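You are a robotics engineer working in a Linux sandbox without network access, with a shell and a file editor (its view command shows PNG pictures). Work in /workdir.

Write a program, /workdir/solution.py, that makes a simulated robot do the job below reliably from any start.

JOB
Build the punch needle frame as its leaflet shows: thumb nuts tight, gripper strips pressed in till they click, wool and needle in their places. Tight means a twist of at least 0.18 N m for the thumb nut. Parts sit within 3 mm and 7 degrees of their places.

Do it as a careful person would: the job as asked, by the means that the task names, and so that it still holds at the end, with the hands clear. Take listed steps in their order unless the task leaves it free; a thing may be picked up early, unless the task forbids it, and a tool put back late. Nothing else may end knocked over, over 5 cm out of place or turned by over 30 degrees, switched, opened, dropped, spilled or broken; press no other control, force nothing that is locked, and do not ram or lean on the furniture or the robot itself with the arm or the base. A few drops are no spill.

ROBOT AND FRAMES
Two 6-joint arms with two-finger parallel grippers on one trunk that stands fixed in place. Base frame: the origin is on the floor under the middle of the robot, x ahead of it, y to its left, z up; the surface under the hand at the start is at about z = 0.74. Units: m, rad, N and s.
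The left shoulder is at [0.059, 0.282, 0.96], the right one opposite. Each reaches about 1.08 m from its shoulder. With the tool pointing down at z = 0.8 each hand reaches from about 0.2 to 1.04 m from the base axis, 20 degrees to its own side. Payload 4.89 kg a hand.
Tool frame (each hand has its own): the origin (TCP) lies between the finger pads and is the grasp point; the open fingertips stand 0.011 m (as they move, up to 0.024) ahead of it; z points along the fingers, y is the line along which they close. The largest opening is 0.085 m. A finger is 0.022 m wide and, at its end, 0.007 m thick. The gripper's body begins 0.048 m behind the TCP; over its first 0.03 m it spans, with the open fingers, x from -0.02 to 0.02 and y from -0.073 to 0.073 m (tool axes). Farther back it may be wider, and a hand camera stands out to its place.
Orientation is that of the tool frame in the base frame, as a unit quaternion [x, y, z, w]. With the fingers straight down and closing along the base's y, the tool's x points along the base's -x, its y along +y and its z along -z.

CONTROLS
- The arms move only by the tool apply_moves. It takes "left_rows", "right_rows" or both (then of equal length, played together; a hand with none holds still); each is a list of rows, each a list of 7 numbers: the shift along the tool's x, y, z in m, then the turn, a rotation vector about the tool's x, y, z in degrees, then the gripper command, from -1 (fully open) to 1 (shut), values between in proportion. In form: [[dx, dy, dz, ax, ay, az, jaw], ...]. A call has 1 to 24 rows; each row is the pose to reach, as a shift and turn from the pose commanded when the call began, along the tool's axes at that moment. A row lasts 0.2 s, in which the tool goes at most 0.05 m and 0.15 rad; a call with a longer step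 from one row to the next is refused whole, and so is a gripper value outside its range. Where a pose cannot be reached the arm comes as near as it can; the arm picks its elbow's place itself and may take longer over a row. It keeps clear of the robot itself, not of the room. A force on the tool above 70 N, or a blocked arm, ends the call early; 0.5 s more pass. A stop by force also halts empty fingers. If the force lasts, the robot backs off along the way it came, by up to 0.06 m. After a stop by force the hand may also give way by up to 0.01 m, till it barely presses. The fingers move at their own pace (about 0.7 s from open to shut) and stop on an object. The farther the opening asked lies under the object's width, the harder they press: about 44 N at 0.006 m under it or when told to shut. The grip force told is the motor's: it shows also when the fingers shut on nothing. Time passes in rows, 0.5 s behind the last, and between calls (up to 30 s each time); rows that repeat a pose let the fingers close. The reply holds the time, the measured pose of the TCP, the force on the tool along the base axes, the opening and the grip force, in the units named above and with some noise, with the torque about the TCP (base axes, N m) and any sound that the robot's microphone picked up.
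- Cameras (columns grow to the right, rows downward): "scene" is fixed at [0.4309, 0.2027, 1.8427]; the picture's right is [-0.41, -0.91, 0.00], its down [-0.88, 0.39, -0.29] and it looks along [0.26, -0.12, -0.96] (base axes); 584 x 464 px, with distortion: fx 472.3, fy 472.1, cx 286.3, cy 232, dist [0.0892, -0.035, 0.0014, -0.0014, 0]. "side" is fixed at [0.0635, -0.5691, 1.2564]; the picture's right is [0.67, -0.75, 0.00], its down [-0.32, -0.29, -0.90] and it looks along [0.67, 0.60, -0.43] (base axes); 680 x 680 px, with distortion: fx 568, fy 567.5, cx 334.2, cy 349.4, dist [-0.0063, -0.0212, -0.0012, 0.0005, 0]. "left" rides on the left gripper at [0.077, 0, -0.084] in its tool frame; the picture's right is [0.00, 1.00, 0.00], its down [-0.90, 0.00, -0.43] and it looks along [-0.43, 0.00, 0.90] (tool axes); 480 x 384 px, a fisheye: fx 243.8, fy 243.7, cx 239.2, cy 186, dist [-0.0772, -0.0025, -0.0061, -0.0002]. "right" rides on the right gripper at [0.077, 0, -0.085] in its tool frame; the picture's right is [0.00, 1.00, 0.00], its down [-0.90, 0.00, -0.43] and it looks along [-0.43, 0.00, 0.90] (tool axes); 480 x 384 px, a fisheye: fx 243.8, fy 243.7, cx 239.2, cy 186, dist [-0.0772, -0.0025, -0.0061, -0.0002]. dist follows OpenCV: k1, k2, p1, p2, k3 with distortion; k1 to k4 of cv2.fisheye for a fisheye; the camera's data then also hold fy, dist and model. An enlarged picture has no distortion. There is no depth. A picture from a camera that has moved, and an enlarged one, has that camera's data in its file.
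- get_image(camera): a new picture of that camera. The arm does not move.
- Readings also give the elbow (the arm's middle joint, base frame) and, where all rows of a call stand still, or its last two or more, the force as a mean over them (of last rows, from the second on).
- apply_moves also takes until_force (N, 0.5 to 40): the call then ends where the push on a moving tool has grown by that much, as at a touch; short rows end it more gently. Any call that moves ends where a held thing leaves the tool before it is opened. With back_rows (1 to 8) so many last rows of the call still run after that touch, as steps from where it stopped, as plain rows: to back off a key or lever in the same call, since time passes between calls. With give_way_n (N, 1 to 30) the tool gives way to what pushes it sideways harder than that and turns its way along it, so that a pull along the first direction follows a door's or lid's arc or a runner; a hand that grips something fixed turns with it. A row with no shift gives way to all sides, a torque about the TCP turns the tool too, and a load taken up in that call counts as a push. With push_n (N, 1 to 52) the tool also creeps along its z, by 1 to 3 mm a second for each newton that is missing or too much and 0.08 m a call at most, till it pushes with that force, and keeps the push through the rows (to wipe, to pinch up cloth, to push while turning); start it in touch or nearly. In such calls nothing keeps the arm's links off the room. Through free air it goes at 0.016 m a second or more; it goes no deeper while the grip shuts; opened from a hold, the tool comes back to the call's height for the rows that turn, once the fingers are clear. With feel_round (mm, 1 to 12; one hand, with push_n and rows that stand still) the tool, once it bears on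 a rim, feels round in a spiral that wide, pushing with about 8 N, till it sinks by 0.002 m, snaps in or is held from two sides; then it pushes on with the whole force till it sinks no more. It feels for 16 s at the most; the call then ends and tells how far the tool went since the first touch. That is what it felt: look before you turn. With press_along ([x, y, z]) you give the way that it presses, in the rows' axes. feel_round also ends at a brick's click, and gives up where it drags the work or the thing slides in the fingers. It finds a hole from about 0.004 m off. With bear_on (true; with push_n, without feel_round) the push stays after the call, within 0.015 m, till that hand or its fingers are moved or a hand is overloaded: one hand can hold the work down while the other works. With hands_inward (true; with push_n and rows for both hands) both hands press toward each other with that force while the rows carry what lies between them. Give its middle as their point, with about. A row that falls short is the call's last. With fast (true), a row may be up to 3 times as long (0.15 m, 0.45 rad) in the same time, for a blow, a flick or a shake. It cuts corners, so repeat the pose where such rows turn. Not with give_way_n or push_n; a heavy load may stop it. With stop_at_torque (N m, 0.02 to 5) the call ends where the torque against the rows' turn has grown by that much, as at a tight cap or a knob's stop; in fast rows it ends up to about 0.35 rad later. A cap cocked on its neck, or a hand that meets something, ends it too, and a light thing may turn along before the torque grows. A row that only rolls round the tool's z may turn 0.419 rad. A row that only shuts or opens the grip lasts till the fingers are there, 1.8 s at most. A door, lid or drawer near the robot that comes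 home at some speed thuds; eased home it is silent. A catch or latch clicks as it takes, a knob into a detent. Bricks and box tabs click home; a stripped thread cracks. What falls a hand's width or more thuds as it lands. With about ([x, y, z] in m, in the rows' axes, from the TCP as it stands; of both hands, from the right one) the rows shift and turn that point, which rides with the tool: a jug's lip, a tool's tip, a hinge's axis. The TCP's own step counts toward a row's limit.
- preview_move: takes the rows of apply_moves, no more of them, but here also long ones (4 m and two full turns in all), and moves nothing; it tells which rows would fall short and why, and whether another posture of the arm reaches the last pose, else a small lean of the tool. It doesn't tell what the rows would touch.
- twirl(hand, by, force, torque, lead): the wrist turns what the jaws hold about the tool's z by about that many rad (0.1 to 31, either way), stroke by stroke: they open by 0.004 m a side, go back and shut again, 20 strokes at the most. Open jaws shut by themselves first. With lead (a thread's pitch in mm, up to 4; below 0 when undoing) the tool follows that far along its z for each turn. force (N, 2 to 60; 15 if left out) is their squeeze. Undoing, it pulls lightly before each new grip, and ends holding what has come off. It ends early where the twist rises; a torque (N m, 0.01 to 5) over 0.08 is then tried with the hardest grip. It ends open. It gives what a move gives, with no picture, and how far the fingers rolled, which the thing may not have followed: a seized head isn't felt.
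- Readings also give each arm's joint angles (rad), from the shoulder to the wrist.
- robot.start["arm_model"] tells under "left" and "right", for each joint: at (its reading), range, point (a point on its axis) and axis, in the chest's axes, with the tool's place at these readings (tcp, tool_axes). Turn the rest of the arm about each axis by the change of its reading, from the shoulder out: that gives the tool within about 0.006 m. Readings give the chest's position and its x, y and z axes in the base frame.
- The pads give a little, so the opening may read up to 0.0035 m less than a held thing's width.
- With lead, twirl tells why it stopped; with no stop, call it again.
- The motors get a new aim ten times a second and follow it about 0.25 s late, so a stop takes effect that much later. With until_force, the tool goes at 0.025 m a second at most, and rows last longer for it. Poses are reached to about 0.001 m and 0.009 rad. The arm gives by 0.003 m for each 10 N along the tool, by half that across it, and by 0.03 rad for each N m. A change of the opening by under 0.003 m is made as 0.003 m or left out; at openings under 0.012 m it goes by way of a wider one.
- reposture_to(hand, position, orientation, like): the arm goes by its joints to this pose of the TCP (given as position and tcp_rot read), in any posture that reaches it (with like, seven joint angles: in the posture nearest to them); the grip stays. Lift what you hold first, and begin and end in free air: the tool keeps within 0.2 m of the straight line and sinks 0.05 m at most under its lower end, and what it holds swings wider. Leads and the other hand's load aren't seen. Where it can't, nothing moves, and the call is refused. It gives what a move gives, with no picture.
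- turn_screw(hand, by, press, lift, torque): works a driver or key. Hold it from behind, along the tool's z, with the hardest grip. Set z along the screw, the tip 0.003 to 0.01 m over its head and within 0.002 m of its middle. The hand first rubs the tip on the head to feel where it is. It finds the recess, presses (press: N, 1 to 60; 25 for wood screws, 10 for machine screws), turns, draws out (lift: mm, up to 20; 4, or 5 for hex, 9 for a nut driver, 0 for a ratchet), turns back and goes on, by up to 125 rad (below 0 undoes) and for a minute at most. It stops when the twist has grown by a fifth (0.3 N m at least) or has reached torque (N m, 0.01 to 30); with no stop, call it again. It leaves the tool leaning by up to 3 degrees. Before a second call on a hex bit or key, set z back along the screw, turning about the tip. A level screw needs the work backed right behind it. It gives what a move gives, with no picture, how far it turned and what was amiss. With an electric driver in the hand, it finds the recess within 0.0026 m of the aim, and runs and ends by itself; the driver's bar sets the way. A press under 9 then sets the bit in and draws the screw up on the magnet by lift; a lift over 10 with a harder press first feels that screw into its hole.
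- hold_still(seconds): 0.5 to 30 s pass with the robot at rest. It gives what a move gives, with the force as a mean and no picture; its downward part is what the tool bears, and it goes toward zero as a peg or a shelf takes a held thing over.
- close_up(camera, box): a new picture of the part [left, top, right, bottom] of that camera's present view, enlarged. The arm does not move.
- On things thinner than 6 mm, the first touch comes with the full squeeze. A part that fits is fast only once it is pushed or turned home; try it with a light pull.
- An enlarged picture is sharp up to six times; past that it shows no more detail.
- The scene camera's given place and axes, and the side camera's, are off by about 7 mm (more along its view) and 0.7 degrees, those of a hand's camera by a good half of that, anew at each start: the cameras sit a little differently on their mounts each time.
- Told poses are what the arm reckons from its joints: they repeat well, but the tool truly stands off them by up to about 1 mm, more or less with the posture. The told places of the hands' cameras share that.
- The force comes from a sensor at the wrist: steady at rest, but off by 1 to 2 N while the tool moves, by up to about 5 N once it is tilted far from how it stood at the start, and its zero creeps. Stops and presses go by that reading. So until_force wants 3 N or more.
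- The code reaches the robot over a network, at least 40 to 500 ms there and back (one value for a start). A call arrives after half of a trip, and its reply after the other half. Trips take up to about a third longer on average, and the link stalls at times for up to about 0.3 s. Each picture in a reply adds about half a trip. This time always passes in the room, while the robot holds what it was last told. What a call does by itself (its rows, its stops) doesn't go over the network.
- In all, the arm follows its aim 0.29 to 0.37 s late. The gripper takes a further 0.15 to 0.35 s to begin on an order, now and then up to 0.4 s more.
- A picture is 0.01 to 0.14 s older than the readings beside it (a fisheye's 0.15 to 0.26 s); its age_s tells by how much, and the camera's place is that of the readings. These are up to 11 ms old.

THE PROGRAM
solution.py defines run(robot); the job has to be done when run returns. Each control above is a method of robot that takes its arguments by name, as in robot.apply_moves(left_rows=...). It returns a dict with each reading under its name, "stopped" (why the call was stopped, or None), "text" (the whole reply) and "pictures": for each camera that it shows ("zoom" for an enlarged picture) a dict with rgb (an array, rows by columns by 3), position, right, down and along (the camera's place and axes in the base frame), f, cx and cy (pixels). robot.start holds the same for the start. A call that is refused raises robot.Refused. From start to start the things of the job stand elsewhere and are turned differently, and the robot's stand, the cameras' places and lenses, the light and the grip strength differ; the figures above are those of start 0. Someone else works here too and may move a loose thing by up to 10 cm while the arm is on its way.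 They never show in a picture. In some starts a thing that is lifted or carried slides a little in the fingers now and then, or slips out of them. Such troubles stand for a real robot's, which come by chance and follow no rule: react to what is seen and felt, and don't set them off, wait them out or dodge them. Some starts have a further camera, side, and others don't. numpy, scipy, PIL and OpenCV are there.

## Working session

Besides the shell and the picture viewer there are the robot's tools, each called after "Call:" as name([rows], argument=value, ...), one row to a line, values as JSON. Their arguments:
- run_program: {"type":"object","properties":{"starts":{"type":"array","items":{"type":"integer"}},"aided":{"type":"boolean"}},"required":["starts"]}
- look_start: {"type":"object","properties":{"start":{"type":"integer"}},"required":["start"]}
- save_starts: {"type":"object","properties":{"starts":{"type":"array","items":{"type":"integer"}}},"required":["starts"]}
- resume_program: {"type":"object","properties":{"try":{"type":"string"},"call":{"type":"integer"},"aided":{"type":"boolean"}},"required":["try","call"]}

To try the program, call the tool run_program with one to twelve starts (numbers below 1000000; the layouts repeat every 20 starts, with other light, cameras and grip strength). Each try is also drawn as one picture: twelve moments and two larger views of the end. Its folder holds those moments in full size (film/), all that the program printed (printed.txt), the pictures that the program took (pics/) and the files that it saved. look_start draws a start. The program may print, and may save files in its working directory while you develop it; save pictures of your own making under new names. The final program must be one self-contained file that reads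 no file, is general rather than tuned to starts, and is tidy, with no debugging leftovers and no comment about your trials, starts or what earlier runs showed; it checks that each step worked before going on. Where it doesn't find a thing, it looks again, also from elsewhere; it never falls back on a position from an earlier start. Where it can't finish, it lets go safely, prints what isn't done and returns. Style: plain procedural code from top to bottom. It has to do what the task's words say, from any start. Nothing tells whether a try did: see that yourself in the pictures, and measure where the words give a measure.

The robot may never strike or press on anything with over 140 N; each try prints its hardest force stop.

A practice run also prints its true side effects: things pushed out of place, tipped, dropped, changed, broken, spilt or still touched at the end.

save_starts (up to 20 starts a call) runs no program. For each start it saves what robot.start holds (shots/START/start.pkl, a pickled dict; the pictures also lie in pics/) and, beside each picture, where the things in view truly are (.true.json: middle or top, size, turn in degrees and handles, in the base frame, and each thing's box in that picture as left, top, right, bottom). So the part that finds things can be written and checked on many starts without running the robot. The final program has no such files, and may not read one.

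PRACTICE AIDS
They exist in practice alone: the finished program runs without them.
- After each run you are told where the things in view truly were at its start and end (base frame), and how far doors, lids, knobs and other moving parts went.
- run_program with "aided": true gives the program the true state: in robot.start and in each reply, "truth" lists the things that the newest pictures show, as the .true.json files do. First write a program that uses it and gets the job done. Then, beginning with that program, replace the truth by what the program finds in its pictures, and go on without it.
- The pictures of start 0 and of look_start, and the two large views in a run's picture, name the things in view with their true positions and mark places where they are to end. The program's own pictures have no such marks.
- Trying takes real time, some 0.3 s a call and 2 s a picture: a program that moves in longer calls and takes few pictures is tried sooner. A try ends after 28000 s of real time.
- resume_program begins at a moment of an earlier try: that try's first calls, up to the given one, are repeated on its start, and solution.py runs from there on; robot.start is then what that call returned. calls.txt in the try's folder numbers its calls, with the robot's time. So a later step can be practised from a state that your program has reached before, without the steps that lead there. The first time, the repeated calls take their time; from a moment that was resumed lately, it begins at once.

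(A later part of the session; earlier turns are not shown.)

```bash
cd /workdir && cat src/p4_job.py | sed -n 1,420p
```

```text
# ---------------------------------------------------------------- handling

def close_on(hand, thing, grasp, width):
    """Shuts the fingers on a thing and checks that they hold it."""
    squeeze = 0.0045 if thing["name"] == "wool" else 0.007
    opening = set_jaws(hand, width - squeeze)
    if abs(opening - width) > 0.0038 or readings[hand + "_grip_force"] < 3:
        set_jaws(hand, width + 0.012)
        raise Setback(f"the fingers missed the {thing['name']}")
    thing.update(hand=hand, grip=inv(grasp), width=width, seat=None, stray=False)


def check_grip(hand, thing, in_view=True):
    """Measures how a thing sits in the hand, which it may have slid or swung in. One that need not be
    in view is taken to sit as before, unless it shows."""
    pads = tool[hand] @ pose((0, 0, 0.012))
    before, hull = thing["pose"], put(thing["pose"], thing["kind"]["hull"])
    picture = snap(hand, hull[norm(hull - pads[:3, 3], axis=1) < 0.11], 0.012)
    if not in_view and share_shown(picture, thing) < 0.2:
        return
    starts, fits = [before], []
    if in_view and measure([picture], thing, HELD[:1], pads) < 0.6:
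        starts.append(scan_along(picture, thing, pads))
    for thing["pose"] in starts:
        doubt = 0.06 * len(fits) + 2.5 * apart(thing["pose"], before)[0]
        fits.append((measure([picture], thing, HELD, pads) - doubt, thing["pose"]))
    score, thing["pose"] = max(fits, key=lambda pair: pair[0])
    if score < (0.35 if in_view else 0.55):
        thing["pose"] = before
        if in_view:
            raise Setback(f"the {thing['name']} does not show in the hand")
    thing["grip"] = inv(tool[hand]) @ thing["pose"]


def take_hold(thing, way):
    """Takes a last look, comes down over the thing by feel and grips it."""
    hand, (grasp, width) = way["hand"], way["holds"][0]
    thing["pose"] = thing["origin"] = way["twin"]
    set_jaws(hand, way["opening"])
    travel(hand, viewpoint(hand, middle_of(thing), 0.19 + 0.3 * thing["kind"]["size"], thing["pose"] @ grasp))
    leeway = (0.003, 0.003, 0.0007, 0.002, 0.002, 0.02 if thing["kind"]["folds"] < 5 else 1e-4)
    try:
        if settle([picture_of(hand, thing)], thing, leeway, (0.003, 0.003, 0, 0, 0, 0), 4) < GOOD:
            raise Setback(f"the {thing['name']} has been moved")
        above = shifted(thing["pose"] @ grasp, 0.045 * UP)
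        travel(hand, above)
        trim(hand, above)
        if feel(hand, -0.045 * UP) > 0.002:
            raise Setback(f"the fingers met something on their way to the {thing['name']}")
        close_on(hand, thing, grasp, width)
    except Setback:
        lose(thing)
        raise


def touch_down(hand, on_top):
    """Brings the shut fingertips down toward that pose; returns how far above it they touch something."""
    set_jaws(hand, 0)
    travel(hand, shifted(on_top, 0.03 * UP))
    trim(hand, shifted(on_top, 0.03 * UP))
    return feel(hand, -0.04 * UP, 4) - 0.01


def lift_off(hand):
    follow(hand, slide(aim[hand], shifted(aim[hand], 0.03 * UP), 0.01))


def drag(hand, on_top, shift, force):
    """Slides what lies under the shut fingertips at that pose."""
    touched = -0.009 < touch_down(hand, on_top) < 0.005
    if touched:
        press(hand, force, 4.6, shift)
    lift_off(hand)
    if not touched:
        raise Setback("the fingertips did not find what they were to slide")


def make_room(thing):
    """Slides a thing to where the fingers can get around it, or else a tray away from it."""
    if thing["stray"] and thing["quality"] < CLEAR and thing["trouble"] < 2:
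        raise Setback(f"what looks like a {thing['name']} cannot be taken")
    way = plan_slide(thing)
    if way:
        drag(*way, 7)
        return move(thing, shifted(thing["pose"], way[2]))
    for holder in named("wide tray", "narrow tray"):
        way = plan_room(thing, holder)
        if way:
            holder["trouble"] += 1
            drag(*way, 22)
            return check_trays()
    raise Setback(f"there is no way to take the {thing['name']}")


def trim(hand, target, about=None):
    """Takes out most of what the arm has missed of a target pose, caring most for the point about."""
    about = target[:3, 3] if about is None else about
    for turning in (True, False):
        turn = turn_of(target @ inv(tool[hand]))
        turn *= turning * np.interp(norm(turn), (0.004, 0.0041, 0.008, 0.02), (0, 0.4, 0.4, 0.9))
        missed = about - put(tool[hand] @ inv(target), about)
        if norm(missed) > 0.0004 or turn.any():
            missed *= np.interp(norm(missed), (0.0006, 0.0015), (0.6, 1))
            follow(hand, [shifted(turned(aim[hand], turn, about), missed)])


def let_go(hand, opening, away):
    """Opens the fingers and moves the hand away."""
    thing = held_by(hand)
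    if thing:
        thing["hand"] = None
    set_jaws(hand, opening)
    follow(hand, slide(aim[hand], shifted(aim[hand], away), 0.012))


def pass_over(giver, thing, grasp, width):
    """Passes a thing to the other hand, which takes it with that grasp."""
    taker, first, first_width = OTHER[giver], inv(thing["grip"]), thing["width"]
    T = meeting(giver, thing, first, grasp)
    if T is None:
        raise Setback("the hands cannot meet")
    travel(giver, T @ first)
    check_grip(giver, thing)
    set_jaws(taker, width + 0.012)
    target = thing["pose"] @ grasp
    travel(taker, target @ pose((0, 0, -0.06)), alone=False)
    trim(taker, target @ pose((0, 0, -0.06)))
    try:
        if feel(taker, 0.06 * target[:3, 2]) > 0.002:
            raise Setback("the hands met too early")
        close_on(taker, thing, grasp, width)
    except Setback:
        follow(taker, slide(aim[taker], aim[taker] @ pose((0, 0, -0.06)), 0.012))
        raise
    let_go(giver, first_width + 0.012, -0.06 * aim[giver][:3, 2])
    park(giver)
    check_grip(taker, thing)


def check_base(hand, picture):
    """Measures the base anew; if it is not where it was, looks for it from farther off."""
    base = named("base")[0]
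    before = base["pose"] = flat(*base["pose"][:2, 3], TABLE + 0.024, turn_of(base["pose"])[2])
    if settle([picture], base, (0.002, 0.002, 0.0007, 0.001, 0.001, 0.01), (0.004, 0.004, 0, 0, 0, 0.02), 2) > GOOD:
        return True
    move(base, before)
    relocate(look(hand, before[:3, 3], 0.45, 0.28), base)
    return False


HOSTS = {"nut": "leg", "wool": "spindle", "long strip": "long rail", "short strip": "short rail"}
ANCHORS = {"leg": [(0, 0, 0.126)], "spindle": [(0, 0, 0.085)],
           "long rail": [(-0.07, 0, 0.02), (0.07, 0, 0.02)], "short rail": [(-0.04, 0, 0.02), (0.04, 0, 0.02)]}


def hosts_of(name, ideal):
    """The mounted parts that a part at this place of the base goes onto."""
    return [t for t in named(HOSTS.get(name)) if t["seat"] is not None
            and (np.abs((inv(ideal) @ t["ideal"])[:2, 3]) < [KINDS[name]["size"] / 2, 0.015]).all()]


def goal_of(name, ideal):
    """Where a part is to be set down: over its place on the base, following the parts that it goes onto."""
    hosts = hosts_of(name, ideal)
    if hosts:
        planned, found = (np.vstack([put(t[key], ANCHORS[t["name"]]) for t in hosts]) for key in ("ideal", "seat"))
        (ax, ay, _), (bx, by, _) = planned[-1] - planned[0], found[-1] - found[0]
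        turn = np.arctan2(ax * by - ay * bx, ax * bx + ay * by) * UP
        ideal = shifted(turned(ideal, turn, planned.mean(0)), (found - planned).mean(0) * [1, 1, 0])
    return shifted(named("base")[0]["pose"] @ ideal, PROUD.get(name, 0) * UP)


def check_host(hand, host):
    """Measures a mounted part that another is to go onto; of a leg, the tip of its stud. False if it is not clear."""
    seen = dict(host, kind=KINDS["stud"]) if host["name"] == "leg" else dict(host)
    picture = picture_of(hand, seen, 0.01 if host["name"] == "leg" else 0.02)
    forget(host)
    if host["name"] == "spindle":
        score = refit([picture], seen, (0.0005, 0.0005, 0.0002, 0.003, 0.003, 0.005), 0.0015)
    else:
        score = settle([picture], seen, SWAYING, (0.002, 0.002, 0, 0, 0, 0), 30, enough=0.9)
    things.append(host)
    if score > GOOD:
        host.update(pose=seen["pose"], seat=inv(named("base")[0]["pose"]) @ seen["pose"])
    return score > CLEAR


def take_aim(hand, thing, ideal):
    """From above a place on the base: measures the held thing, the base and the parts there.
    False if the hand had to go away to find the base."""
    check_grip(hand, thing)
    picture = snap(hand, put(named("base")[0]["pose"] @ ideal, grid((-0.14, 0.14), (-0.14, 0.14), [0])), 0)
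    if not check_base(hand, picture):
        return False
    for host in hosts_of(thing["name"], ideal):
        if not check_host(hand, host) and thing["name"] == "nut":
            out_of_the_way = shifted(aim[hand], -0.025 * unit(aim[hand][:3, 0] * [1, 1, 0]))
            if posture(hand, out_of_the_way[None])[0] > 0:
                travel(hand, out_of_the_way)
                check_host(hand, host)
    return True


def still_to_go(thing, goal):
    """How far a thing is above the goal, where it is most so."""
    return (put(thing["pose"], thing["kind"]["hull"]) - put(goal, thing["kind"]["hull"]))[:, 2].max()


def work_in(hand, thing, goal):
    """Feels round for the hole under a light push, and pushes on, as long as that gains ground
    and the thing does not swing away in the fingers."""
    before = np.inf
    while not clicked(thing):
        check_grip(hand, thing, in_view=False)
        if not 0.0025 < still_to_go(thing, goal) < before - 0.002 or apart(thing["pose"], goal)[1] > 0.2:
            break
        before = still_to_go(thing, goal)
        press(hand, 10, 1, feel_round=3)
        feel(hand, -max(still_to_go(thing, goal) + 0.004, 0.001) * UP)


def tap_on(hand, nut, goal, spread):
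    """Taps a nut on the tip of its stud, each time where it is likeliest to fit, until it slips on to the thread.
    The heights at which it touches tell how far it was misjudged along the line of sight."""
    sight, first = middle_of(nut) - (tool[hand] @ LENS)[:3, 3], (nut["pose"] - goal)[2, 3]
    sight = sight / sight[2]
    likeliest = np.clip(sight * (first - 0.0075), -0.002, 0.002) * [1, 1, 0]
    spots = grid(*[np.arange(-25, 26) * 0.0002] * 2, [0])
    odds = np.exp(-0.5 * (norm(spots - likeliest, axis=1) / spread) ** 2)
    for _ in range(16):
        *missed, height = (nut["pose"] - goal)[:3, 3]
        if height < max(0.0025, first - 0.0055):
            nut["pose"] = shifted(nut["pose"], sight * (0.0005 - height))
            nut["grip"] = inv(tool[hand]) @ nut["pose"]
            return
        odds *= 1 - 0.9 * np.exp(-0.5 * (norm(spots[:, :2] - missed, axis=1) / 0.0006) ** 2)
        lifted = shifted(aim[hand], 0.0025 * UP)
        follow(hand, [lifted, shifted(lifted, spots[odds.argmax()] - [*missed, 0])])
        feel(hand, -(height + 0.008) * UP)


def lower(hand, thing, goal, depth):
    """Lowers a held thing into or onto the goal by feel. Returns the opening to let go with,
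    and whether the thing was felt to go all the way."""
    ideal = inv(named("base")[0]["pose"]) @ goal if thing["ideal"] is None else thing["ideal"]
    onto_stud = thing["name"] == "nut" and depth == DEPTHS["nut"]
    for attempt, aside in enumerate((0, 0) if onto_stud else (0, 0.002, -0.002, 0.004, -0.004), 1):
        as_held = [np.array([inv(thing["grip"])]), [thing["width"]], None]
        costs, choices = rate_grasps(hand, thing, goal, hover(depth), as_held)
        if costs[0] == np.inf:
            raise Setback(f"the {thing['name']} cannot be put there as it is held")
        goal, opening = choices[0]
        ideal = min(twins(thing, ideal), key=lambda T: apart(named("base")[0]["pose"] @ T, goal)[1])
        travel(hand, shifted(goal, hover(depth) * UP) @ inv(thing["grip"]))
        if floor_at(goal[None, :3, 3])[0] > TABLE + 0.02:
            found = take_aim(hand, thing, ideal)
            goal = goal_of(thing["name"], ideal)
            if not found:
                continue
        entry = shifted(goal, (depth + 0.004) * UP + aside * unit(aim[hand][:3, 0] * [1, 1, 0])) @ inv(thing["grip"])
        follow(hand, slide(aim[hand], entry, 0.008))
        trim(hand, entry, goal[:3, 3])
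        feel(hand, -(depth + 0.01) * UP)
        if onto_stud:
            tap_on(hand, thing, goal, 0.0012 * attempt)
        else:
            work_in(hand, thing, goal)
        left = still_to_go(thing, goal)
        if clicked(thing) or left < depth / 2 or not rise(hand, depth + 0.012 - (thing["pose"] - goal)[2, 3]):
            return opening, abs(left) < 0.0025
    raise Setback(f"the {thing['name']} does not go in")


def misplacement(thing, ideal):
    """How far a thing is from its place on the base: at its middle, in height at its ends, and in angle."""
    place, kind = named("base")[0]["pose"] @ ideal, thing["kind"]
    place = min(twins(thing, place), key=lambda T: apart(thing["pose"], T)[1])
    askew = apart(thing["pose"], place)[1] if kind["folds"] < 5 else np.arccos(np.clip(thing["pose"][2, 2], -1, 1))
    height = np.abs(put(thing["pose"], kind["hull"]) - put(place, kind["hull"]))[:, 2].max()
    return norm((middle_of(thing) - put(place, kind["middle"]))[:2]), height, askew


def confirm(hand, thing, felt):
    """Looks whether a part that was let go sits in its place; more sharply unless it was felt to.
    The base ties the two views together, as the arm's own reckoning differs a little between postures."""
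    pictures, bases = two_views(hand, thing, 0.07), []
    for picture in pictures:
        if not check_base(hand, picture):
            raise Setback("the base did not show where it was")
        bases.append(named("base")[0]["pose"])
    pictures[0]["told"] = bases[1] @ inv(bases[0]) @ pictures[0]["told"]
    thing["pose"] = shifted(goal_of(thing["name"], thing["ideal"]), -PROUD.get(thing["name"], 0) * UP)
    score = measure(pictures, thing, LYING[:1 if felt else None])
    off, high, askew = misplacement(thing, thing["ideal"])
    if score < GOOD or off > 0.0045 or high > 0.0026 or askew > 0.1:
        raise Setback(f"the {thing['name']} does not sit in its place")


def count_in(thing):
    """Counts a part as mounted; a rail keeps the place that it was seen to have."""
    base, ideal = named("base")[0], thing["ideal"]
    seen = inv(base["pose"]) @ thing["pose"]
    thing["seat"] = flat(*seen[:2, 3], ideal[2, 3], turn_of(seen)[2]) if "rail" in thing["name"] else ideal
    move(base, base["pose"])


def carry(thing, way):
    """Carries a thing as planned and lowers it; returns the hand that holds it, and what lower returns."""
    take_hold(thing, way)
    if not rise(way["hand"], 0.05):
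        let_go(way["hand"], way["opening"], 0.04 * UP)
        raise Setback(f"the {thing['name']} is stuck")
    check_grip(way["hand"], thing)
    for grasp, width in way["holds"][1:]:
        pass_over(thing["hand"], thing, grasp, width)
    return thing["hand"], *lower(thing["hand"], thing, way["goal"], way["depth"])


def set_down(hand, thing):
    """Puts a held thing back, or on a free place; failing that, sets it down just as it is held,
    where a tray or the base is clearest."""
    thing["ideal"], places = None, [(thing["origin"], max(DEPTHS[thing["name"]], SETTING_DOWN))]
    for rest in [None, *steady_rests(thing)[1:]]:
        places += itertools.islice(resting_places(thing, rest), 8)
    for place, depth in places:
        with suppress(Setback):
            if held_by(hand):
                return let_go(hand, lower(hand, thing, place, depth)[0], 0.04 * UP)
    spots = grid(np.arange(0.3, 1, 0.03), np.arange(-0.7, 0.7, 0.03), [TABLE])
    spots = spots[floor_at(spots) > TABLE]
    for spot_below in spots[np.argsort(top_at(spots, 0.03 + thing["kind"]["size"] / 2))]:
        lowest = put(thing["pose"], thing["kind"]["hull"])[:, 2].min()
        above = shifted(aim[hand], spot_below + 0.12 * UP - [*middle_of(thing)[:2], lowest])
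        with suppress(Setback):
            if held_by(hand) and posture(hand, np.array([above, shifted(above, -0.12 * UP)]))[0].min() > 0.01:
                travel(hand, above)
                feel(hand, -0.125 * UP)
                lose(thing)
                let_go(hand, thing["width"] + 0.012, 0.03 * UP)


def regroup():
    """After a setback: lifts the hands, sees whether the base or a tray has moved, and empties the hands."""
    for hand in HANDS:
        with suppress(Setback):
            if tool[hand][2, 3] < 0.89:
                rise(hand, 0.91 - tool[hand][2, 3])
    with suppress(Setback):
        hand = "right" if held_by("left") else "left"
        check_base(hand, look(hand, named("base")[0]["pose"][:3, 3], 0.42, 0.22))
    check_trays()
    for hand in HANDS:
        if held_by(hand):
            with suppress(Setback):
                set_down(hand, held_by(hand))


PITCH = 0.001
FLAT = np.pi / 6  # from one flat of a nut to the next
TWIST = 0.3  # N m; a nut counts as tight from 0.18 on
PINS = 0.0015  # how far a strip's pins stand over its body


def swing(hand, nut, to_sink):
    """How far back and how far on (clockwise from above) the hand can swing about a nut's axis."""
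    packed, balls = obstacles(nut), gripper_balls(nut["width"] + 0.008)
    ends = []
    for way in (-1, 1):
        angles = way * np.arange(37) * np.pi / 36
        poses = np.array([shifted(turned(aim[hand], -a * UP, middle_of(nut)), -to_sink * UP) for a in angles])
        spare, roll, _, joints = posture(hand, poses)
        free = (spare > 0) & (np.abs(np.diff(roll, prepend=roll[0])) < 1) & (arm_clearance(packed, joints) > 0.01)
        free &= [clearance(packed, T, balls, 0.001) > 0 for T in poses]
        ends.append(angles[max(np.argmin(np.r_[free, False]) - 1, 0)])
    return ends


def load_on(hand, point):
    """The upward force on a hand, and the torque about the upright through a point."""
    force, torque = readings[hand + "_contact_force"], readings[hand + "_wrist_torque"]
    return np.array([force[2], torque[2] + np.cross(tool[hand][:3, 3] - point, force)[2]])


def tighten(hand, nut):
    """Turns a held nut down its stud stroke by stroke, at last step by step until the twist is well over what is asked.
    The hand follows the nut down, but keeps its fingertips off the rail, where they would rub."""
    start, axis, seat = aim[hand], middle_of(nut), named("base")[0]["pose"] @ nut["ideal"]
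    fingertips = put(start, gripper_balls(nut["width"])[:, :3])[:, 2].min() - 0.0008
    to_sink = min(max(nut["pose"][2, 3], seat[2, 3]), fingertips - 0.003) - seat[2, 3]
    back, on = swing(hand, nut, to_sink)
    nut["hand"], angle, turns, snug = None, 0.0, 0.0, False

    def at(a):
        return shifted(turned(start, -a * UP, axis), -min(turns * PITCH, to_sink) * UP)

    while turns < 12 and on - back > FLAT:
        flats = int((angle - max(back, min(on, np.pi / 2) - np.pi)) / FLAT + 1e-6)
        jaws[hand] = nut["width"] + 0.008
        follow(hand, [aim[hand]] + [at(a) for a in np.linspace(angle, angle - flats * FLAT, 4 * flats + 1)])
        angle, idle = angle - flats * FLAT, load_on(hand, axis)
        jaws[hand] = nut["width"] - 0.007
        if snug:
            for angle in np.arange(angle, min(on, angle + 1), 0.07):
                follow(hand, [at(angle)])
                push, twist = load_on(hand, axis) - idle
                if twist > TWIST and push < 8 and holds(hand, nut):
                    nut["pose"] = shifted(nut["pose"], -to_sink * UP)
                    return
            turns, snug = turns + 0.15, False
            continue
        end = min(on, angle + np.pi)
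        poses = [aim[hand]] + [at(a) for a in np.linspace(angle, end, int((end - angle) / 0.144) + 2)[1:]]
        stopped = steer(hand, poses, stop_at_torque=0.14)
        aim[hand], snug = tool[hand] if stopped else poses[-1], bool(stopped)
        swung = (1 - turn_of(aim[hand] @ inv(at(angle)))[2]) % (2 * np.pi) - 1
        angle, turns = angle + swung, turns + max(swung / (2 * np.pi), 0.1)
        if not holds(hand, nut) or stopped and "torque" not in stopped:
            break
    let_go(hand, nut["width"] + 0.012, 0.04 * UP)
    raise Setback("the nut does not draw tight")
```

```bash
cd /workdir && cat src/p4_job.py | sed -n 420,603p; cat src/p3_plan.py
```

```text
    raise Setback("the nut does not draw tight")


def press_on(strip, alongs, forces=()):
    """Touches a strip at one of those shares of its length off its middle, and presses with one force after
    the other until it is heard to click. Returns how much higher than expected it stood there."""
    way = finger_on(strip, alongs=alongs, asides=[0])
    if not way:
        raise Setback(f"the fingertips cannot get at the {strip['name']}")
    high = touch_down(*way) - PINS
    for force in forces:
        if abs(high) < 0.0035 and not clicked(strip):
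            press(way[0], force, 2)
    lift_off(way[0])
    return high


def click_in(strip):
    """Presses a strip home. One that does not click may ride on an end of its groove: it is felt
    near both ends, and slid toward the lower one."""
    strip["pose"] = flat(*strip["pose"][:3, 3], turn_of(strip["pose"])[2])
    for slid_before in range(3):
        if slid_before and not clicked(strip):
            slope = press_on(strip, [0.3]) - press_on(strip, [-0.3])
            shift = -0.004 * np.sign(slope) * length_of(strip)
            way = abs(slope) > 0.0015 and finger_on(strip, shift, asides=[0])
            if not way:
                break
            drag(*way, shift, 7)
        if not clicked(strip):
            press_on(strip, (0, 0.3, -0.3), (22, 36, 50))
    if not clicked(strip):
        raise Setback(f"the {strip['name']} does not click in")


# ---------------------------------------------------------------- the job

# The leaflet's steps, each with its parts and their poses on the base; within a step the order is free.
STEPS = [[("spindle", flat(0.135, 0.06, -0.019))] + [("leg", flat(x, y, -0.018)) for x, y in np.array(CORNERS) / 1000],
         [("long rail", flat(-0.032, y, 0.0745)) for y in (0.085, -0.085)],
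         [("short rail", flat(x, 0, 0.0745, np.pi / 2)) for x in (0.083, -0.147)],
         [("nut", flat(x, y, 0.0945)) for x, y in np.array(CORNERS) / 1000],
         [("long strip", flat(-0.032, y, 0.0885)) for y in (0.085, -0.085)]
         + [("short strip", flat(x, 0, 0.0885, np.pi / 2)) for x in (-0.147, 0.083)]
         + [("wool", flat(0.135, 0.06, 0)), ("needle", flat(0.135, -0.06, -0.014))]]
TRIES = 10


def find_again(part, goal):
    """Looks for a lost part where it came from or was to go, if it was lost there, and else nearby."""
    for T in (part["origin"], goal):
        if part["hand"] and norm((T - part["pose"])[:2, 3]) < 0.02 and examine(add(part["name"], T)):
            return things[-1]
    return hunt(part["name"], middle_of(part), False)


def choose(name, goal):
    """Finds and measures a loose part for the goal: one that was lost or is under way, else the nearest
    that gave least trouble."""
    def rank(thing):
        distance = norm(middle_of(thing)[:2] - goal[:2, 3])
        return distance > 0.01, thing["trouble"], distance

    while lost:
        part = lost.pop()
        found = find_again(part, goal)
        if found and part["stray"] and norm(middle_of(found) - middle_of(part)) < 0.01:
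            found["trouble"] = part["trouble"]
        elif found and found["name"] == name:
            return found
    for thing in sorted([t for t in named(name) if t["seat"] is None], key=rank):
        thing["trouble"] += 1
        in_doubt = thing["stray"] and thing["trouble"] == 2
        found = in_doubt and hunt(name, middle_of(thing), True) or examine(thing)
        if not found:
            check_trays()
            found = hunt(name, middle_of(thing), False)
        if found:
            return found
    found = hunt(name, goal[:3, 3], True) or examine(add(name, goal))
    if not found:
        raise NotFound(f"no {name} was found")
    return found


def bring_nearer(thing, way):
    """Takes a thing that cannot go straight to its place to a resting place, or else slides it."""
    thing["ideal"] = None
    if way:
        hand, opening, _ = carry(thing, way)
        let_go(hand, opening, 0.04 * UP)
    else:
        make_room(thing)
    thing.update(trouble=-1, stray=False)


def advance(name, ideal):
    """Brings one such part a step nearer to its place on the base; True once it is there."""
    goal = goal_of(name, ideal)
    thing = choose(name, goal)
    off, high, askew = misplacement(thing, ideal)
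    hand, opening, felt, thing["ideal"] = nearer_hand(goal[:3, 3]), None, False, ideal
    if (off > 0.004 or high > PROUD.get(name, 0) + 0.002 or askew > 0.1) and not (clicked(thing) and off < 0.01):
        way = plan(thing, goal)
        if not way or way["goal"] is not goal:
            bring_nearer(thing, way)
            return False
        hand, opening, felt = carry(thing, way)
    elif name == "nut":
        here = station(thing, thing["pose"], 0)
        way = route(thing, here, here)
        if not way:
            raise Setback("there is no way to turn the nut")
        take_hold(thing, way)
        hand, opening = way["hand"], way["opening"]
    if name == "nut":
        tighten(hand, thing)
    if opening:
        let_go(hand, opening, (0.07 if name == "wool" else 0.04) * UP)
    thing["ideal"] = min(twins(thing, ideal), key=lambda T: apart(named("base")[0]["pose"] @ T, thing["pose"])[1])
    if "strip" in name:
        click_in(thing)
    else:
        confirm(hand, thing, felt)
    count_in(thing)
    return True


def missing(parts):
    """Those of the parts that are not mounted yet."""
    return [(name, ideal) for name, ideal in parts
            if not any(t["seat"] is not None and apart(t["ideal"], ideal)[0] < 0.003 for t in named(name))]


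def do_step(parts):
    """Mounts the parts of a step, coming back later to one that gives trouble."""
    queue = [(name, ideal, 1) for name, ideal in missing(parts)]
    while queue:
        name, ideal, tries = queue.pop(0)
        try:
            if advance(name, ideal):
                link["overview"] = overview()
                continue
            turn = 0
        except (Setback, ValueError) as setback:
            print(f"Setback: {setback}.")
            regroup()
            tries += 2 * isinstance(setback, NotFound)
            turn = len(queue) if tries > 2 else 0
        if tries < TRIES:
            queue.insert(turn, (name, ideal, tries + 1))


def prepare(robot):
    """Clears the view, and finds the base, the trays and the parts."""
    link.update(robot=robot, cameras=robot.start["pictures"])
    note(robot.start)
    for hand in HANDS:
        aim[hand], jaws[hand] = tool[hand], readings[hand + "_opening"]
    for hand in HANDS:
        park(hand)
        set_jaws(hand, 0.02)
    base = find_base()
    with suppress(Setback):
        find_leaflet(base)
    survey(base)
    link["overview"] = overview()


def run(robot):
    """Builds the frame step by step, and tells what is left undone."""
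    try:
        prepare(robot)
        for parts in STEPS:
            do_step(parts)
            if missing(parts):
                break
    except Setback as setback:
        print(f"Giving up: {setback}.")
    for hand in HANDS:
        with suppress(Setback):
            park(hand)
    left = [name for parts in STEPS for name, _ in missing(parts)]
    print("Not mounted: " + ", ".join(left) + "." if left else "The frame is built.")
# ---------------------------------------------------------------- planning

# Where a part may be held: the point (mm), the axis across which the fingers close (3 is from corner to corner),
# the width there, and how far the fingertips may reach past the point.
RAIL_HOLDS = [((x, 0, 10), 1, 30, (7, 3, -1)) for x in (0, -35, 35, -65, 65)]
RAIL_HOLDS += [((x, 0, 10), 2, 20, (10, 4)) for x in (0, -35, 35)]
STRIP_HOLDS = [((x, 0, z), axis, width, (4, 2, -1.5))
               for x in (0, -16, 16, -32, 32, -58, 58) for z, axis, width in ((7, 1, 12), (8, 2, 16))]
HOLDS = {
    "leg": [((0, 0, z), 1, 26, (14, 8, 2)) for z in (80, 55, 32)] + [((0, 0, z), 3, 36, (9, 3)) for z in (80, 55)],
    "spindle": [((0, 0, z), 1, 10, (12, 2, -2)) for z in (70, 45, 14)],
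    "needle": [((0, 0, 100), 1, 20, (18,)), ((0, 0, 72), 1, 21, (8, 2)), ((0, 0, 42), 1, 20.5, (8, 2))],
    "wool": [((0, 0, 23), 1, 54, (12, 6))],
    "nut": [((0, 0, 10), axis, 27, (7, 4, 1)) for axis in (1, 0)],
    "long rail": RAIL_HOLDS, "short rail": RAIL_HOLDS, "long strip": STRIP_HOLDS, "short strip": STRIP_HOLDS,
}
# How deep each part goes onto or into its place.
DEPTHS = {"leg": 0.018, "spindle": 0.019, "needle": 0.036, "wool": 0.066, "nut": 0.008,
          "long rail": 0.034, "short rail": 0.024, "long strip": 0.005, "short strip": 0.005}
SETTING_DOWN, MID_TABLE = 0.02, (0.55, 0.03)
# How far above its place a part stands before it is turned or pressed home.
PROUD = {"nut": 0.006, "long strip": 0.0014, "short strip": 0.0014}


def hover(depth):
    """The height over a place from which a part is aimed at it."""
    return max(depth + 0.02, 0.038)


@lru_cache
def grasps_of(name):
    """The tool poses in a part's frame that hold it, with their widths and what speaks against each."""
    kind, found = KINDS[name], []
    pad = grid(np.linspace(-0.01, 0.01, 6), [0], np.linspace(-0.029, -0.001, 15))
    for (point, axis, width, bites), tilt, flip in itertools.product(HOLDS[name], np.arange(24), (0, np.pi)):
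        point, width = np.array(point) / 1000, width / 1000
        across = ((0, 0, np.pi / 2), (0, 0, 0), (np.pi / 2, 0, 0), (0, 0, np.pi / 4))[axis]
        at = pose(point, across) @ DOWN @ pose(turn=(0, tilt * np.pi / 12, 0))
        for bite in bites:
            tips = at @ flat(0, 0, bite / 1000, flip)
            grasp = tips @ pose((0, 0, -fingertip(width)))
            cover = (distances(kind["own"], put(tips, pad)).min(0) < 0).mean()
            if cover > 0.06 and clearance(kind["own"], grasp, gripper_balls(width + 0.006), 0.002) >= 0.002:
                lever = norm(np.cross(point - kind["middle"], UP))
                low = abs(point[2] - HOLDS[name][0][0][2] / 1000)
                found.append((grasp, width, 0.6 * (1 - min(cover / 0.35, 1)) + 6 * lever + 2 * low + (axis == 3)))
    return [np.array(column) for column in zip(*found)]


def twins(thing, T):
    """The poses in which the thing is the same as at T."""
    folds = thing["kind"]["folds"]
    return [T @ flat(0, 0, 0, 2 * np.pi * k / folds) for k in range(folds)]


def rate_grasps(hand, thing, T, lift, grasps=None):
    """For each grasp, with the thing at T or a twin of it: the least cost (inf if the hand cannot
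    come there and rise by lift), with that twin and the opening to come and go with.
    Grasps that are given are taken already, and need less room to spare."""
    poses, widths, _ = grasps or grasps_of(thing["name"])
    needed = 0.0002 if grasps else 0.001
    costs, choices = np.full(len(poses), np.inf), [None] * len(poses)
    room = obstacles(thing)
    around = near(room, T[:3, 3], 0.3)
    with_it = near(obstacles(thing, [(thing["kind"]["solids"], T)]), T[:3, 3], 0.3)
    for twin in twins(thing, T):
        tools = twin @ poses
        spare, roll, _, joints = posture(hand, tools)
        spare = np.minimum(spare, posture(hand, shifted(tools, lift * UP))[0])
        lean = np.arccos(np.clip(-tools[:, 2, 2], -1, 1))
        ease = lean + 0.04 * roll ** 2 + 25 * np.maximum(0.012 - spare, 0)
        for k in np.flatnonzero((spare > needed) & (lean < 1.1) & (ease < costs)):
            if arm_clearance(room, joints[k:k + 1])[0] < 0.01:
                continue
            shut = clearance(around, tools[k], gripper_balls(widths[k]), 0.003)
            for slack in (0.006, 0.003, 0.0017) if shut > needed else ():
                balls, gap = gripper_balls(widths[k] + 2 * slack), shut
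                for height in (0, 0.015, 0.04, 0.07):
                    if gap > needed:
                        gap = clearance(with_it, shifted(tools[k], min(height, lift) * UP), balls, gap)
                cost = ease[k] + 300 * (0.003 - gap) + 40 * (0.006 - slack) + 0.6 * (slack < 0.003)
                if gap > needed and cost < costs[k]:
                    costs[k], choices[k] = cost, (twin, widths[k] + 2 * slack)
                if gap >= shut:
                    break
    return costs, choices


def meeting(giver, thing, first, second):
    """A pose for a part in the air at which both hands can hold it with those grasps, or None."""
    between = unit(second[:3, 2] - first[:3, 2]) * HANDS[giver]
    onto_y = pose(turn=unit(np.cross(between, [0, 1, 1e-6])) * np.arccos(np.clip(between[1], -1, 1)))
    centre, packed = named("base")[0]["pose"][:3, 3], obstacles(thing)
    options = []
    for height, yaw, spin in itertools.product((0.9, 0.96, 1.02), (0, -0.4, 0.4), np.arange(18) * np.pi / 9):
        T = flat(0, 0, 0, yaw) @ pose(turn=(0, spin, 0)) @ onto_y
        T = shifted(T, [centre[0] - 0.16, 0.05, height] - put(T, (first + second)[:3, 3] / 2))
        options.append((abs(yaw) + 10 * height + (T @ first)[2, 2] + (T @ second)[2, 2], T))
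    for _, T in sorted(options, key=lambda pair: pair[0]):
        if clearance(packed, T, thing["kind"]["balls"], 0.03) < 0.03:
            continue
        for hand, grasp in ((giver, first), (OTHER[giver], second)):
            tools = np.array([T @ grasp, T @ grasp @ pose((0, 0, -0.07))])
            spare, _, _, joints = posture(hand, tools)
            if (spare.min() < 0.01 or tools[0, 2, 2] > 0.05 or arm_clearance(packed, joints).min() < 0.02
                    or clearance(packed, tools[0], gripper_balls(0.04), 0.02) < 0.02):
                break
        else:
            return T
    return None


@lru_cache(maxsize=None)
def can_share(name, first, second):
    """Whether a second hand can come in, hold on and let the first one go; the grasps are given by number."""
    poses, widths, _ = grasps_of(name)
    if poses[first, :3, 2] @ poses[second, :3, 2] > 0.26:
        return False
    blocks = pack([(gripper(widths[first] + extra), poses[first]) for extra in (0, 0.012)])
    return all(clearance(blocks, poses[second] @ pose((0, 0, -back)), gripper_balls(widths[second] + extra), 0.003)
               >= 0.003 for back, extra in ((0, 0), (0, 0.012), (0.02, 0.012), (0.04, 0.012)))


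def station(thing, T, depth):
    """A pose at which a thing may be taken or put down, with each hand's rating of the grasps there."""
    return dict({hand: rate_grasps(hand, thing, T, hover(depth) + 0.005) for hand in HANDS}, pose=T, depth=depth)


def route(thing, start, end, passes=0):
    """The cheapest way to take a thing from one station to another, passing it so often from hand to hand; or None."""
    name, (poses, widths, flaws), options = thing["name"], grasps_of(thing["name"]), []
    in_line = 1.5 * np.abs(poses[:, :3, 2] @ poses[:, :3, 2].T) if passes else None
    for hand in HANDS:
        picks, puts = start[hand][0], end[OTHER[hand] if passes == 1 else hand][0] + flaws
        if passes:
            totals = (picks + flaws)[:, None] + puts + passes + in_line * (passes == 1)
            options += [(totals[i, j], hand, [i, j]) for i, j in zip(*np.nonzero(totals < np.inf))]
        else:
            options += [(picks[i] + puts[i], hand, [i]) for i in np.flatnonzero(picks + puts < np.inf)]
    options = sorted(options)[:4000]
    if passes == 2:
        options = sorted((cost + flaws[k] + in_line[i, k] + in_line[k, j], hand, [i, k, j])
                         for cost, hand, (i, j) in options[:100] for k in range(len(poses)))
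    shared = (option for option in options if all(can_share(name, *pair) for pair in zip(option[2], option[2][1:])))
    for cost, hand, chain in itertools.islice(shared, 150):
        if all(meeting(giver, thing, poses[a], poses[b]) is not None
               for giver, a, b in zip((hand, OTHER[hand]), chain, chain[1:])):
            twin, opening = start[hand][1][chain[0]]
            return dict(cost=cost, hand=hand, twin=twin, opening=opening, goal=end["pose"], depth=end["depth"],
                        holds=[(poses[k], widths[k]) for k in chain])
    return None


def cost_of(way):
    return way["cost"] if way else np.inf


def steady_rests(thing):
    """The ways in which a thing can be left on a floor: a slender one only lying."""
    return thing["kind"]["rests"][1 if thing["name"] in dict(SOCKETS) else 0:]


def resting_places(thing, rest=None):
    """Poses, with their depths, where a thing can be put down for a while; mid-table ones first."""
    kind, base, packed = thing["kind"], named("base")[0], obstacles(thing)
    if thing["name"] == "leg" and rest is None:
        for x, y in CORNERS:
            T = base["pose"] @ flat(x / 1000, y / 1000, -0.018)
            if not any(norm((leg["pose"] - T)[:2, 3]) < 0.02 for leg in named("leg")):
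                yield T, DEPTHS["leg"]
    rest = steady_rests(thing)[0] if rest is None else rest
    places = []
    framed = any("rail" in t["name"] for t in riders(base))
    for holder in named(*FIXTURES[framed:]):
        slab = holder["kind"]["solids"][0]
        for x, y, yaw in grid(*[np.arange(-3, 4) * half / 3.5 for half in slab[3:5]], (0, np.pi / 2)):
            T = holder["pose"] @ flat(x, y, slab[2] + slab[5], yaw) @ rest
            if (np.abs(put(inv(holder["pose"]) @ T, kind["hull"])[:, :2]) < slab[3:5] - 0.014).all():
                places.append(T)
    balls, given = kind["balls"], []
    for T in sorted(places, key=lambda T: norm(T[:2, 3] - MID_TABLE)):
        if (all(np.dot(apart(T, other), (1, 0.1)) > 0.04 for other in given)
                and clearance(packed, shifted(T, 0.02 * UP), balls, 0.018) >= 0.018
                and all(clearance(pack([(t["kind"]["solids"], t["pose"])]), T, balls, 0.018) >= 0.018
                        for t in things if t is not thing and t["name"] not in FIXTURES)):
            given.append(T)
            yield T, SETTING_DOWN


def detour(thing, start, end):
    """The first carry of the cheapest chain of them, over resting places where a thing lies on any side; or None."""
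    rests = [flat(0, 0, 0, yaw) @ rest for rest in steady_rests(thing) for yaw in (0, np.pi)]
    stops = [station(thing, *place) for rest in rests for place in itertools.islice(resting_places(thing, rest), 4)]
    between = np.array([[cost_of(route(thing, a, b)) + 0.6 for b in stops] for a in stops])
    for passes in (0, 1) * bool(stops):
        onward = np.array([cost_of(route(thing, stop, end, passes)) for stop in stops])
        onward = np.minimum(onward, (between + onward).min(1))
        ways = [(route(thing, start, stop), cost) for stop, cost in zip(stops, onward) if cost < np.inf]
        if any(way for way, _ in ways):
            return min(ways, key=lambda pair: cost_of(pair[0]) + pair[1])[0]
    return None


def plan(thing, goal):
    """The next carry that gets a thing to the goal: straight there, by way of a resting place that both hands
    reach, or from hand to hand; failing these, by a longer way. None if there is none."""
    start, end = station(thing, thing["pose"], 0.025), station(thing, goal, DEPTHS[thing["name"]])
    if all(start[hand][0].min() == np.inf for hand in HANDS):
        return None
    ways = [route(thing, start, end)]
    for passes in (0, 1):
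        if passes and not any(ways):
            ways.append(route(thing, start, end, passes))
        for place in itertools.islice(resting_places(thing), 4):
            if min(map(cost_of, ways)) < (np.inf if passes else 1.6):
                break
            stop = station(thing, *place)
            then = route(thing, stop, end)
            first = then and route(thing, start, stop, passes)
            if first:
                ways.append(dict(first, cost=first["cost"] + then["cost"] + 0.6))
    return min(ways, key=cost_of) or detour(thing, start, end) or route(thing, start, end, 2)


def finger_on(thing, shift=(0, 0, 0), alongs=(0, -0.3, 0.3), asides=(0, -0.003, 0.003, -0.006, 0.006)):
    """The hand and the tool pose with which shut fingertips bear on a thing's top, and can move by shift; or None.
    They may be off its middle by those shares of its length, and aside."""
    hull, packed, balls = put(thing["pose"], thing["kind"]["hull"]), obstacles(thing), gripper_balls(0)
    length, corners, options = length_of(thing), np.vstack([shell(block, 0.05) for block in gripper(0)[:2]]), []
    for along, aside, lean, yaw in itertools.product(alongs, asides, LEANS, COMPASS):
        point = middle_of(thing) + along * thing["kind"]["size"] * length
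        point[2] = hull[norm((hull - point)[:, :2], axis=1) < 0.015, 2].max(initial=TABLE)
        T = pose(turn=lean) @ flat(0, 0, 0, yaw + np.arcsin(length[1])) @ DOWN
        tips = put(T, corners)
        T = shifted(T, point + aside * np.cross(UP, length) - tips[tips[:, 2] < tips[:, 2].min() + 1e-4].mean(0))
        cost = norm(lean) * (1 + 500 * abs(aside)) + abs(along) + 20 * abs(aside)
        options += [(cost + np.dot(apart(aim[hand], T), (0.3, 0.03)), hand, T) for hand in HANDS]
    for _, hand, T in sorted(options, key=lambda option: option[0]):
        sliding = [T, *slide(T, shifted(T, shift), 0.012)]
        way = np.array([shifted(S, height * UP) for S in sliding for height in (0, 0.04)])
        spare, roll, _, joints = posture(hand, way)
        if (spare.min() > 0.005 and np.abs(roll).max() < 2.4 and arm_clearance(packed, joints).min() > 0.01
                and all(clearance(packed, S, balls, 0.002) >= 0.002 for S in way)):
            return hand, T
    return None


def slides(thing):
    """Ways to slide a thing, each as its first shift and its whole shift: straight ones, the short ones first,
    then those that lead along a side of the base and round the corner."""
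    axes = np.array([length_of(thing), np.cross(UP, length_of(thing))])
    sizes = (np.array([0, 20, 40, 60, 90, 120]), np.array([0, 3, 6, 10, 15, 22, 40, 70]))
    for shift in sorted(grid(*[np.unique([-size, size]) / 1000 for size in sizes]) @ axes, key=norm)[1:]:
        yield shift, shift
    sides = named("base")[0]["pose"][:3, :2].T
    for far, aside in grid((0.1, -0.1, 0.15, -0.15, 0.2, -0.2), (0.014, -0.014, 0.02, -0.02, 0.03, -0.03)):
        for along, across in (sides, sides[::-1]):
            yield far * along, far * along + aside * across


def plan_slide(thing):
    """For a thing that the fingers cannot get around well: the hand, its pose on the thing, and the shift
    that slides it toward where they can. None if there is no such way."""
    start, packed = thing["pose"], near(obstacles(thing), middle_of(thing), 0.4)

    def gaps(T):
        return distances(packed, put(shifted(T, 0.003 * UP), thing["kind"]["hull"])).min(1)

    def grip_cost(T):
        return min(rate_grasps(hand, thing, T, 0.05)[0].min() for hand in HANDS)

    front = min(put(t["pose"], t["kind"]["hull"])[:, 0].min() for t in named(*FIXTURES))
    ways, least_gaps, present_cost = [], np.minimum(gaps(start), 0) - 0.0005, grip_cost(start)
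    for first, whole in slides(thing):
        corner, end, middle = shifted(start, first), shifted(start, whole), middle_of(thing) + whole
        if (middle[0] < front or np.ptp(floor_at(np.array([middle, middle - whole])))
                or any((gaps(T) < least_gaps).any() for T in slide(start, corner, 0.005) + slide(corner, end, 0.005))):
            continue
        cost = grip_cost(end)
        finger = cost < present_cost - 0.2 and finger_on(thing, first)
        if finger:
            ways.append((cost + 3 * norm(whole), (*finger, first)))
        if len(ways) > 7:
            break
    return min(ways, key=lambda way: way[0])[1] if ways else None


def plan_room(thing, holder):
    """As plan_slide, for easing a tray away, once, from a thing that is wedged beside it."""
    local, half = put(inv(holder["pose"]), middle_of(thing))[:2], holder["kind"]["hull"].max(0)[:2]
    side = np.argmax(np.abs(local) - half)
    shift = -0.03 * np.sign(local[side]) * holder["pose"][:3, side]
    others = [furniture["leaflet"]] + [(t["kind"]["solids"], t["pose"]) for t in named(*FIXTURES) if t is not holder]
    free = distances(pack(others), put(shifted(holder["pose"], shift), holder["kind"]["hull"])).min() > 0.002
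    finger = free and not holder["trouble"] and 0 < abs(local[side]) - half[side] < 0.03 and finger_on(holder, shift)
    return (*finger, shift) if finger else None
```

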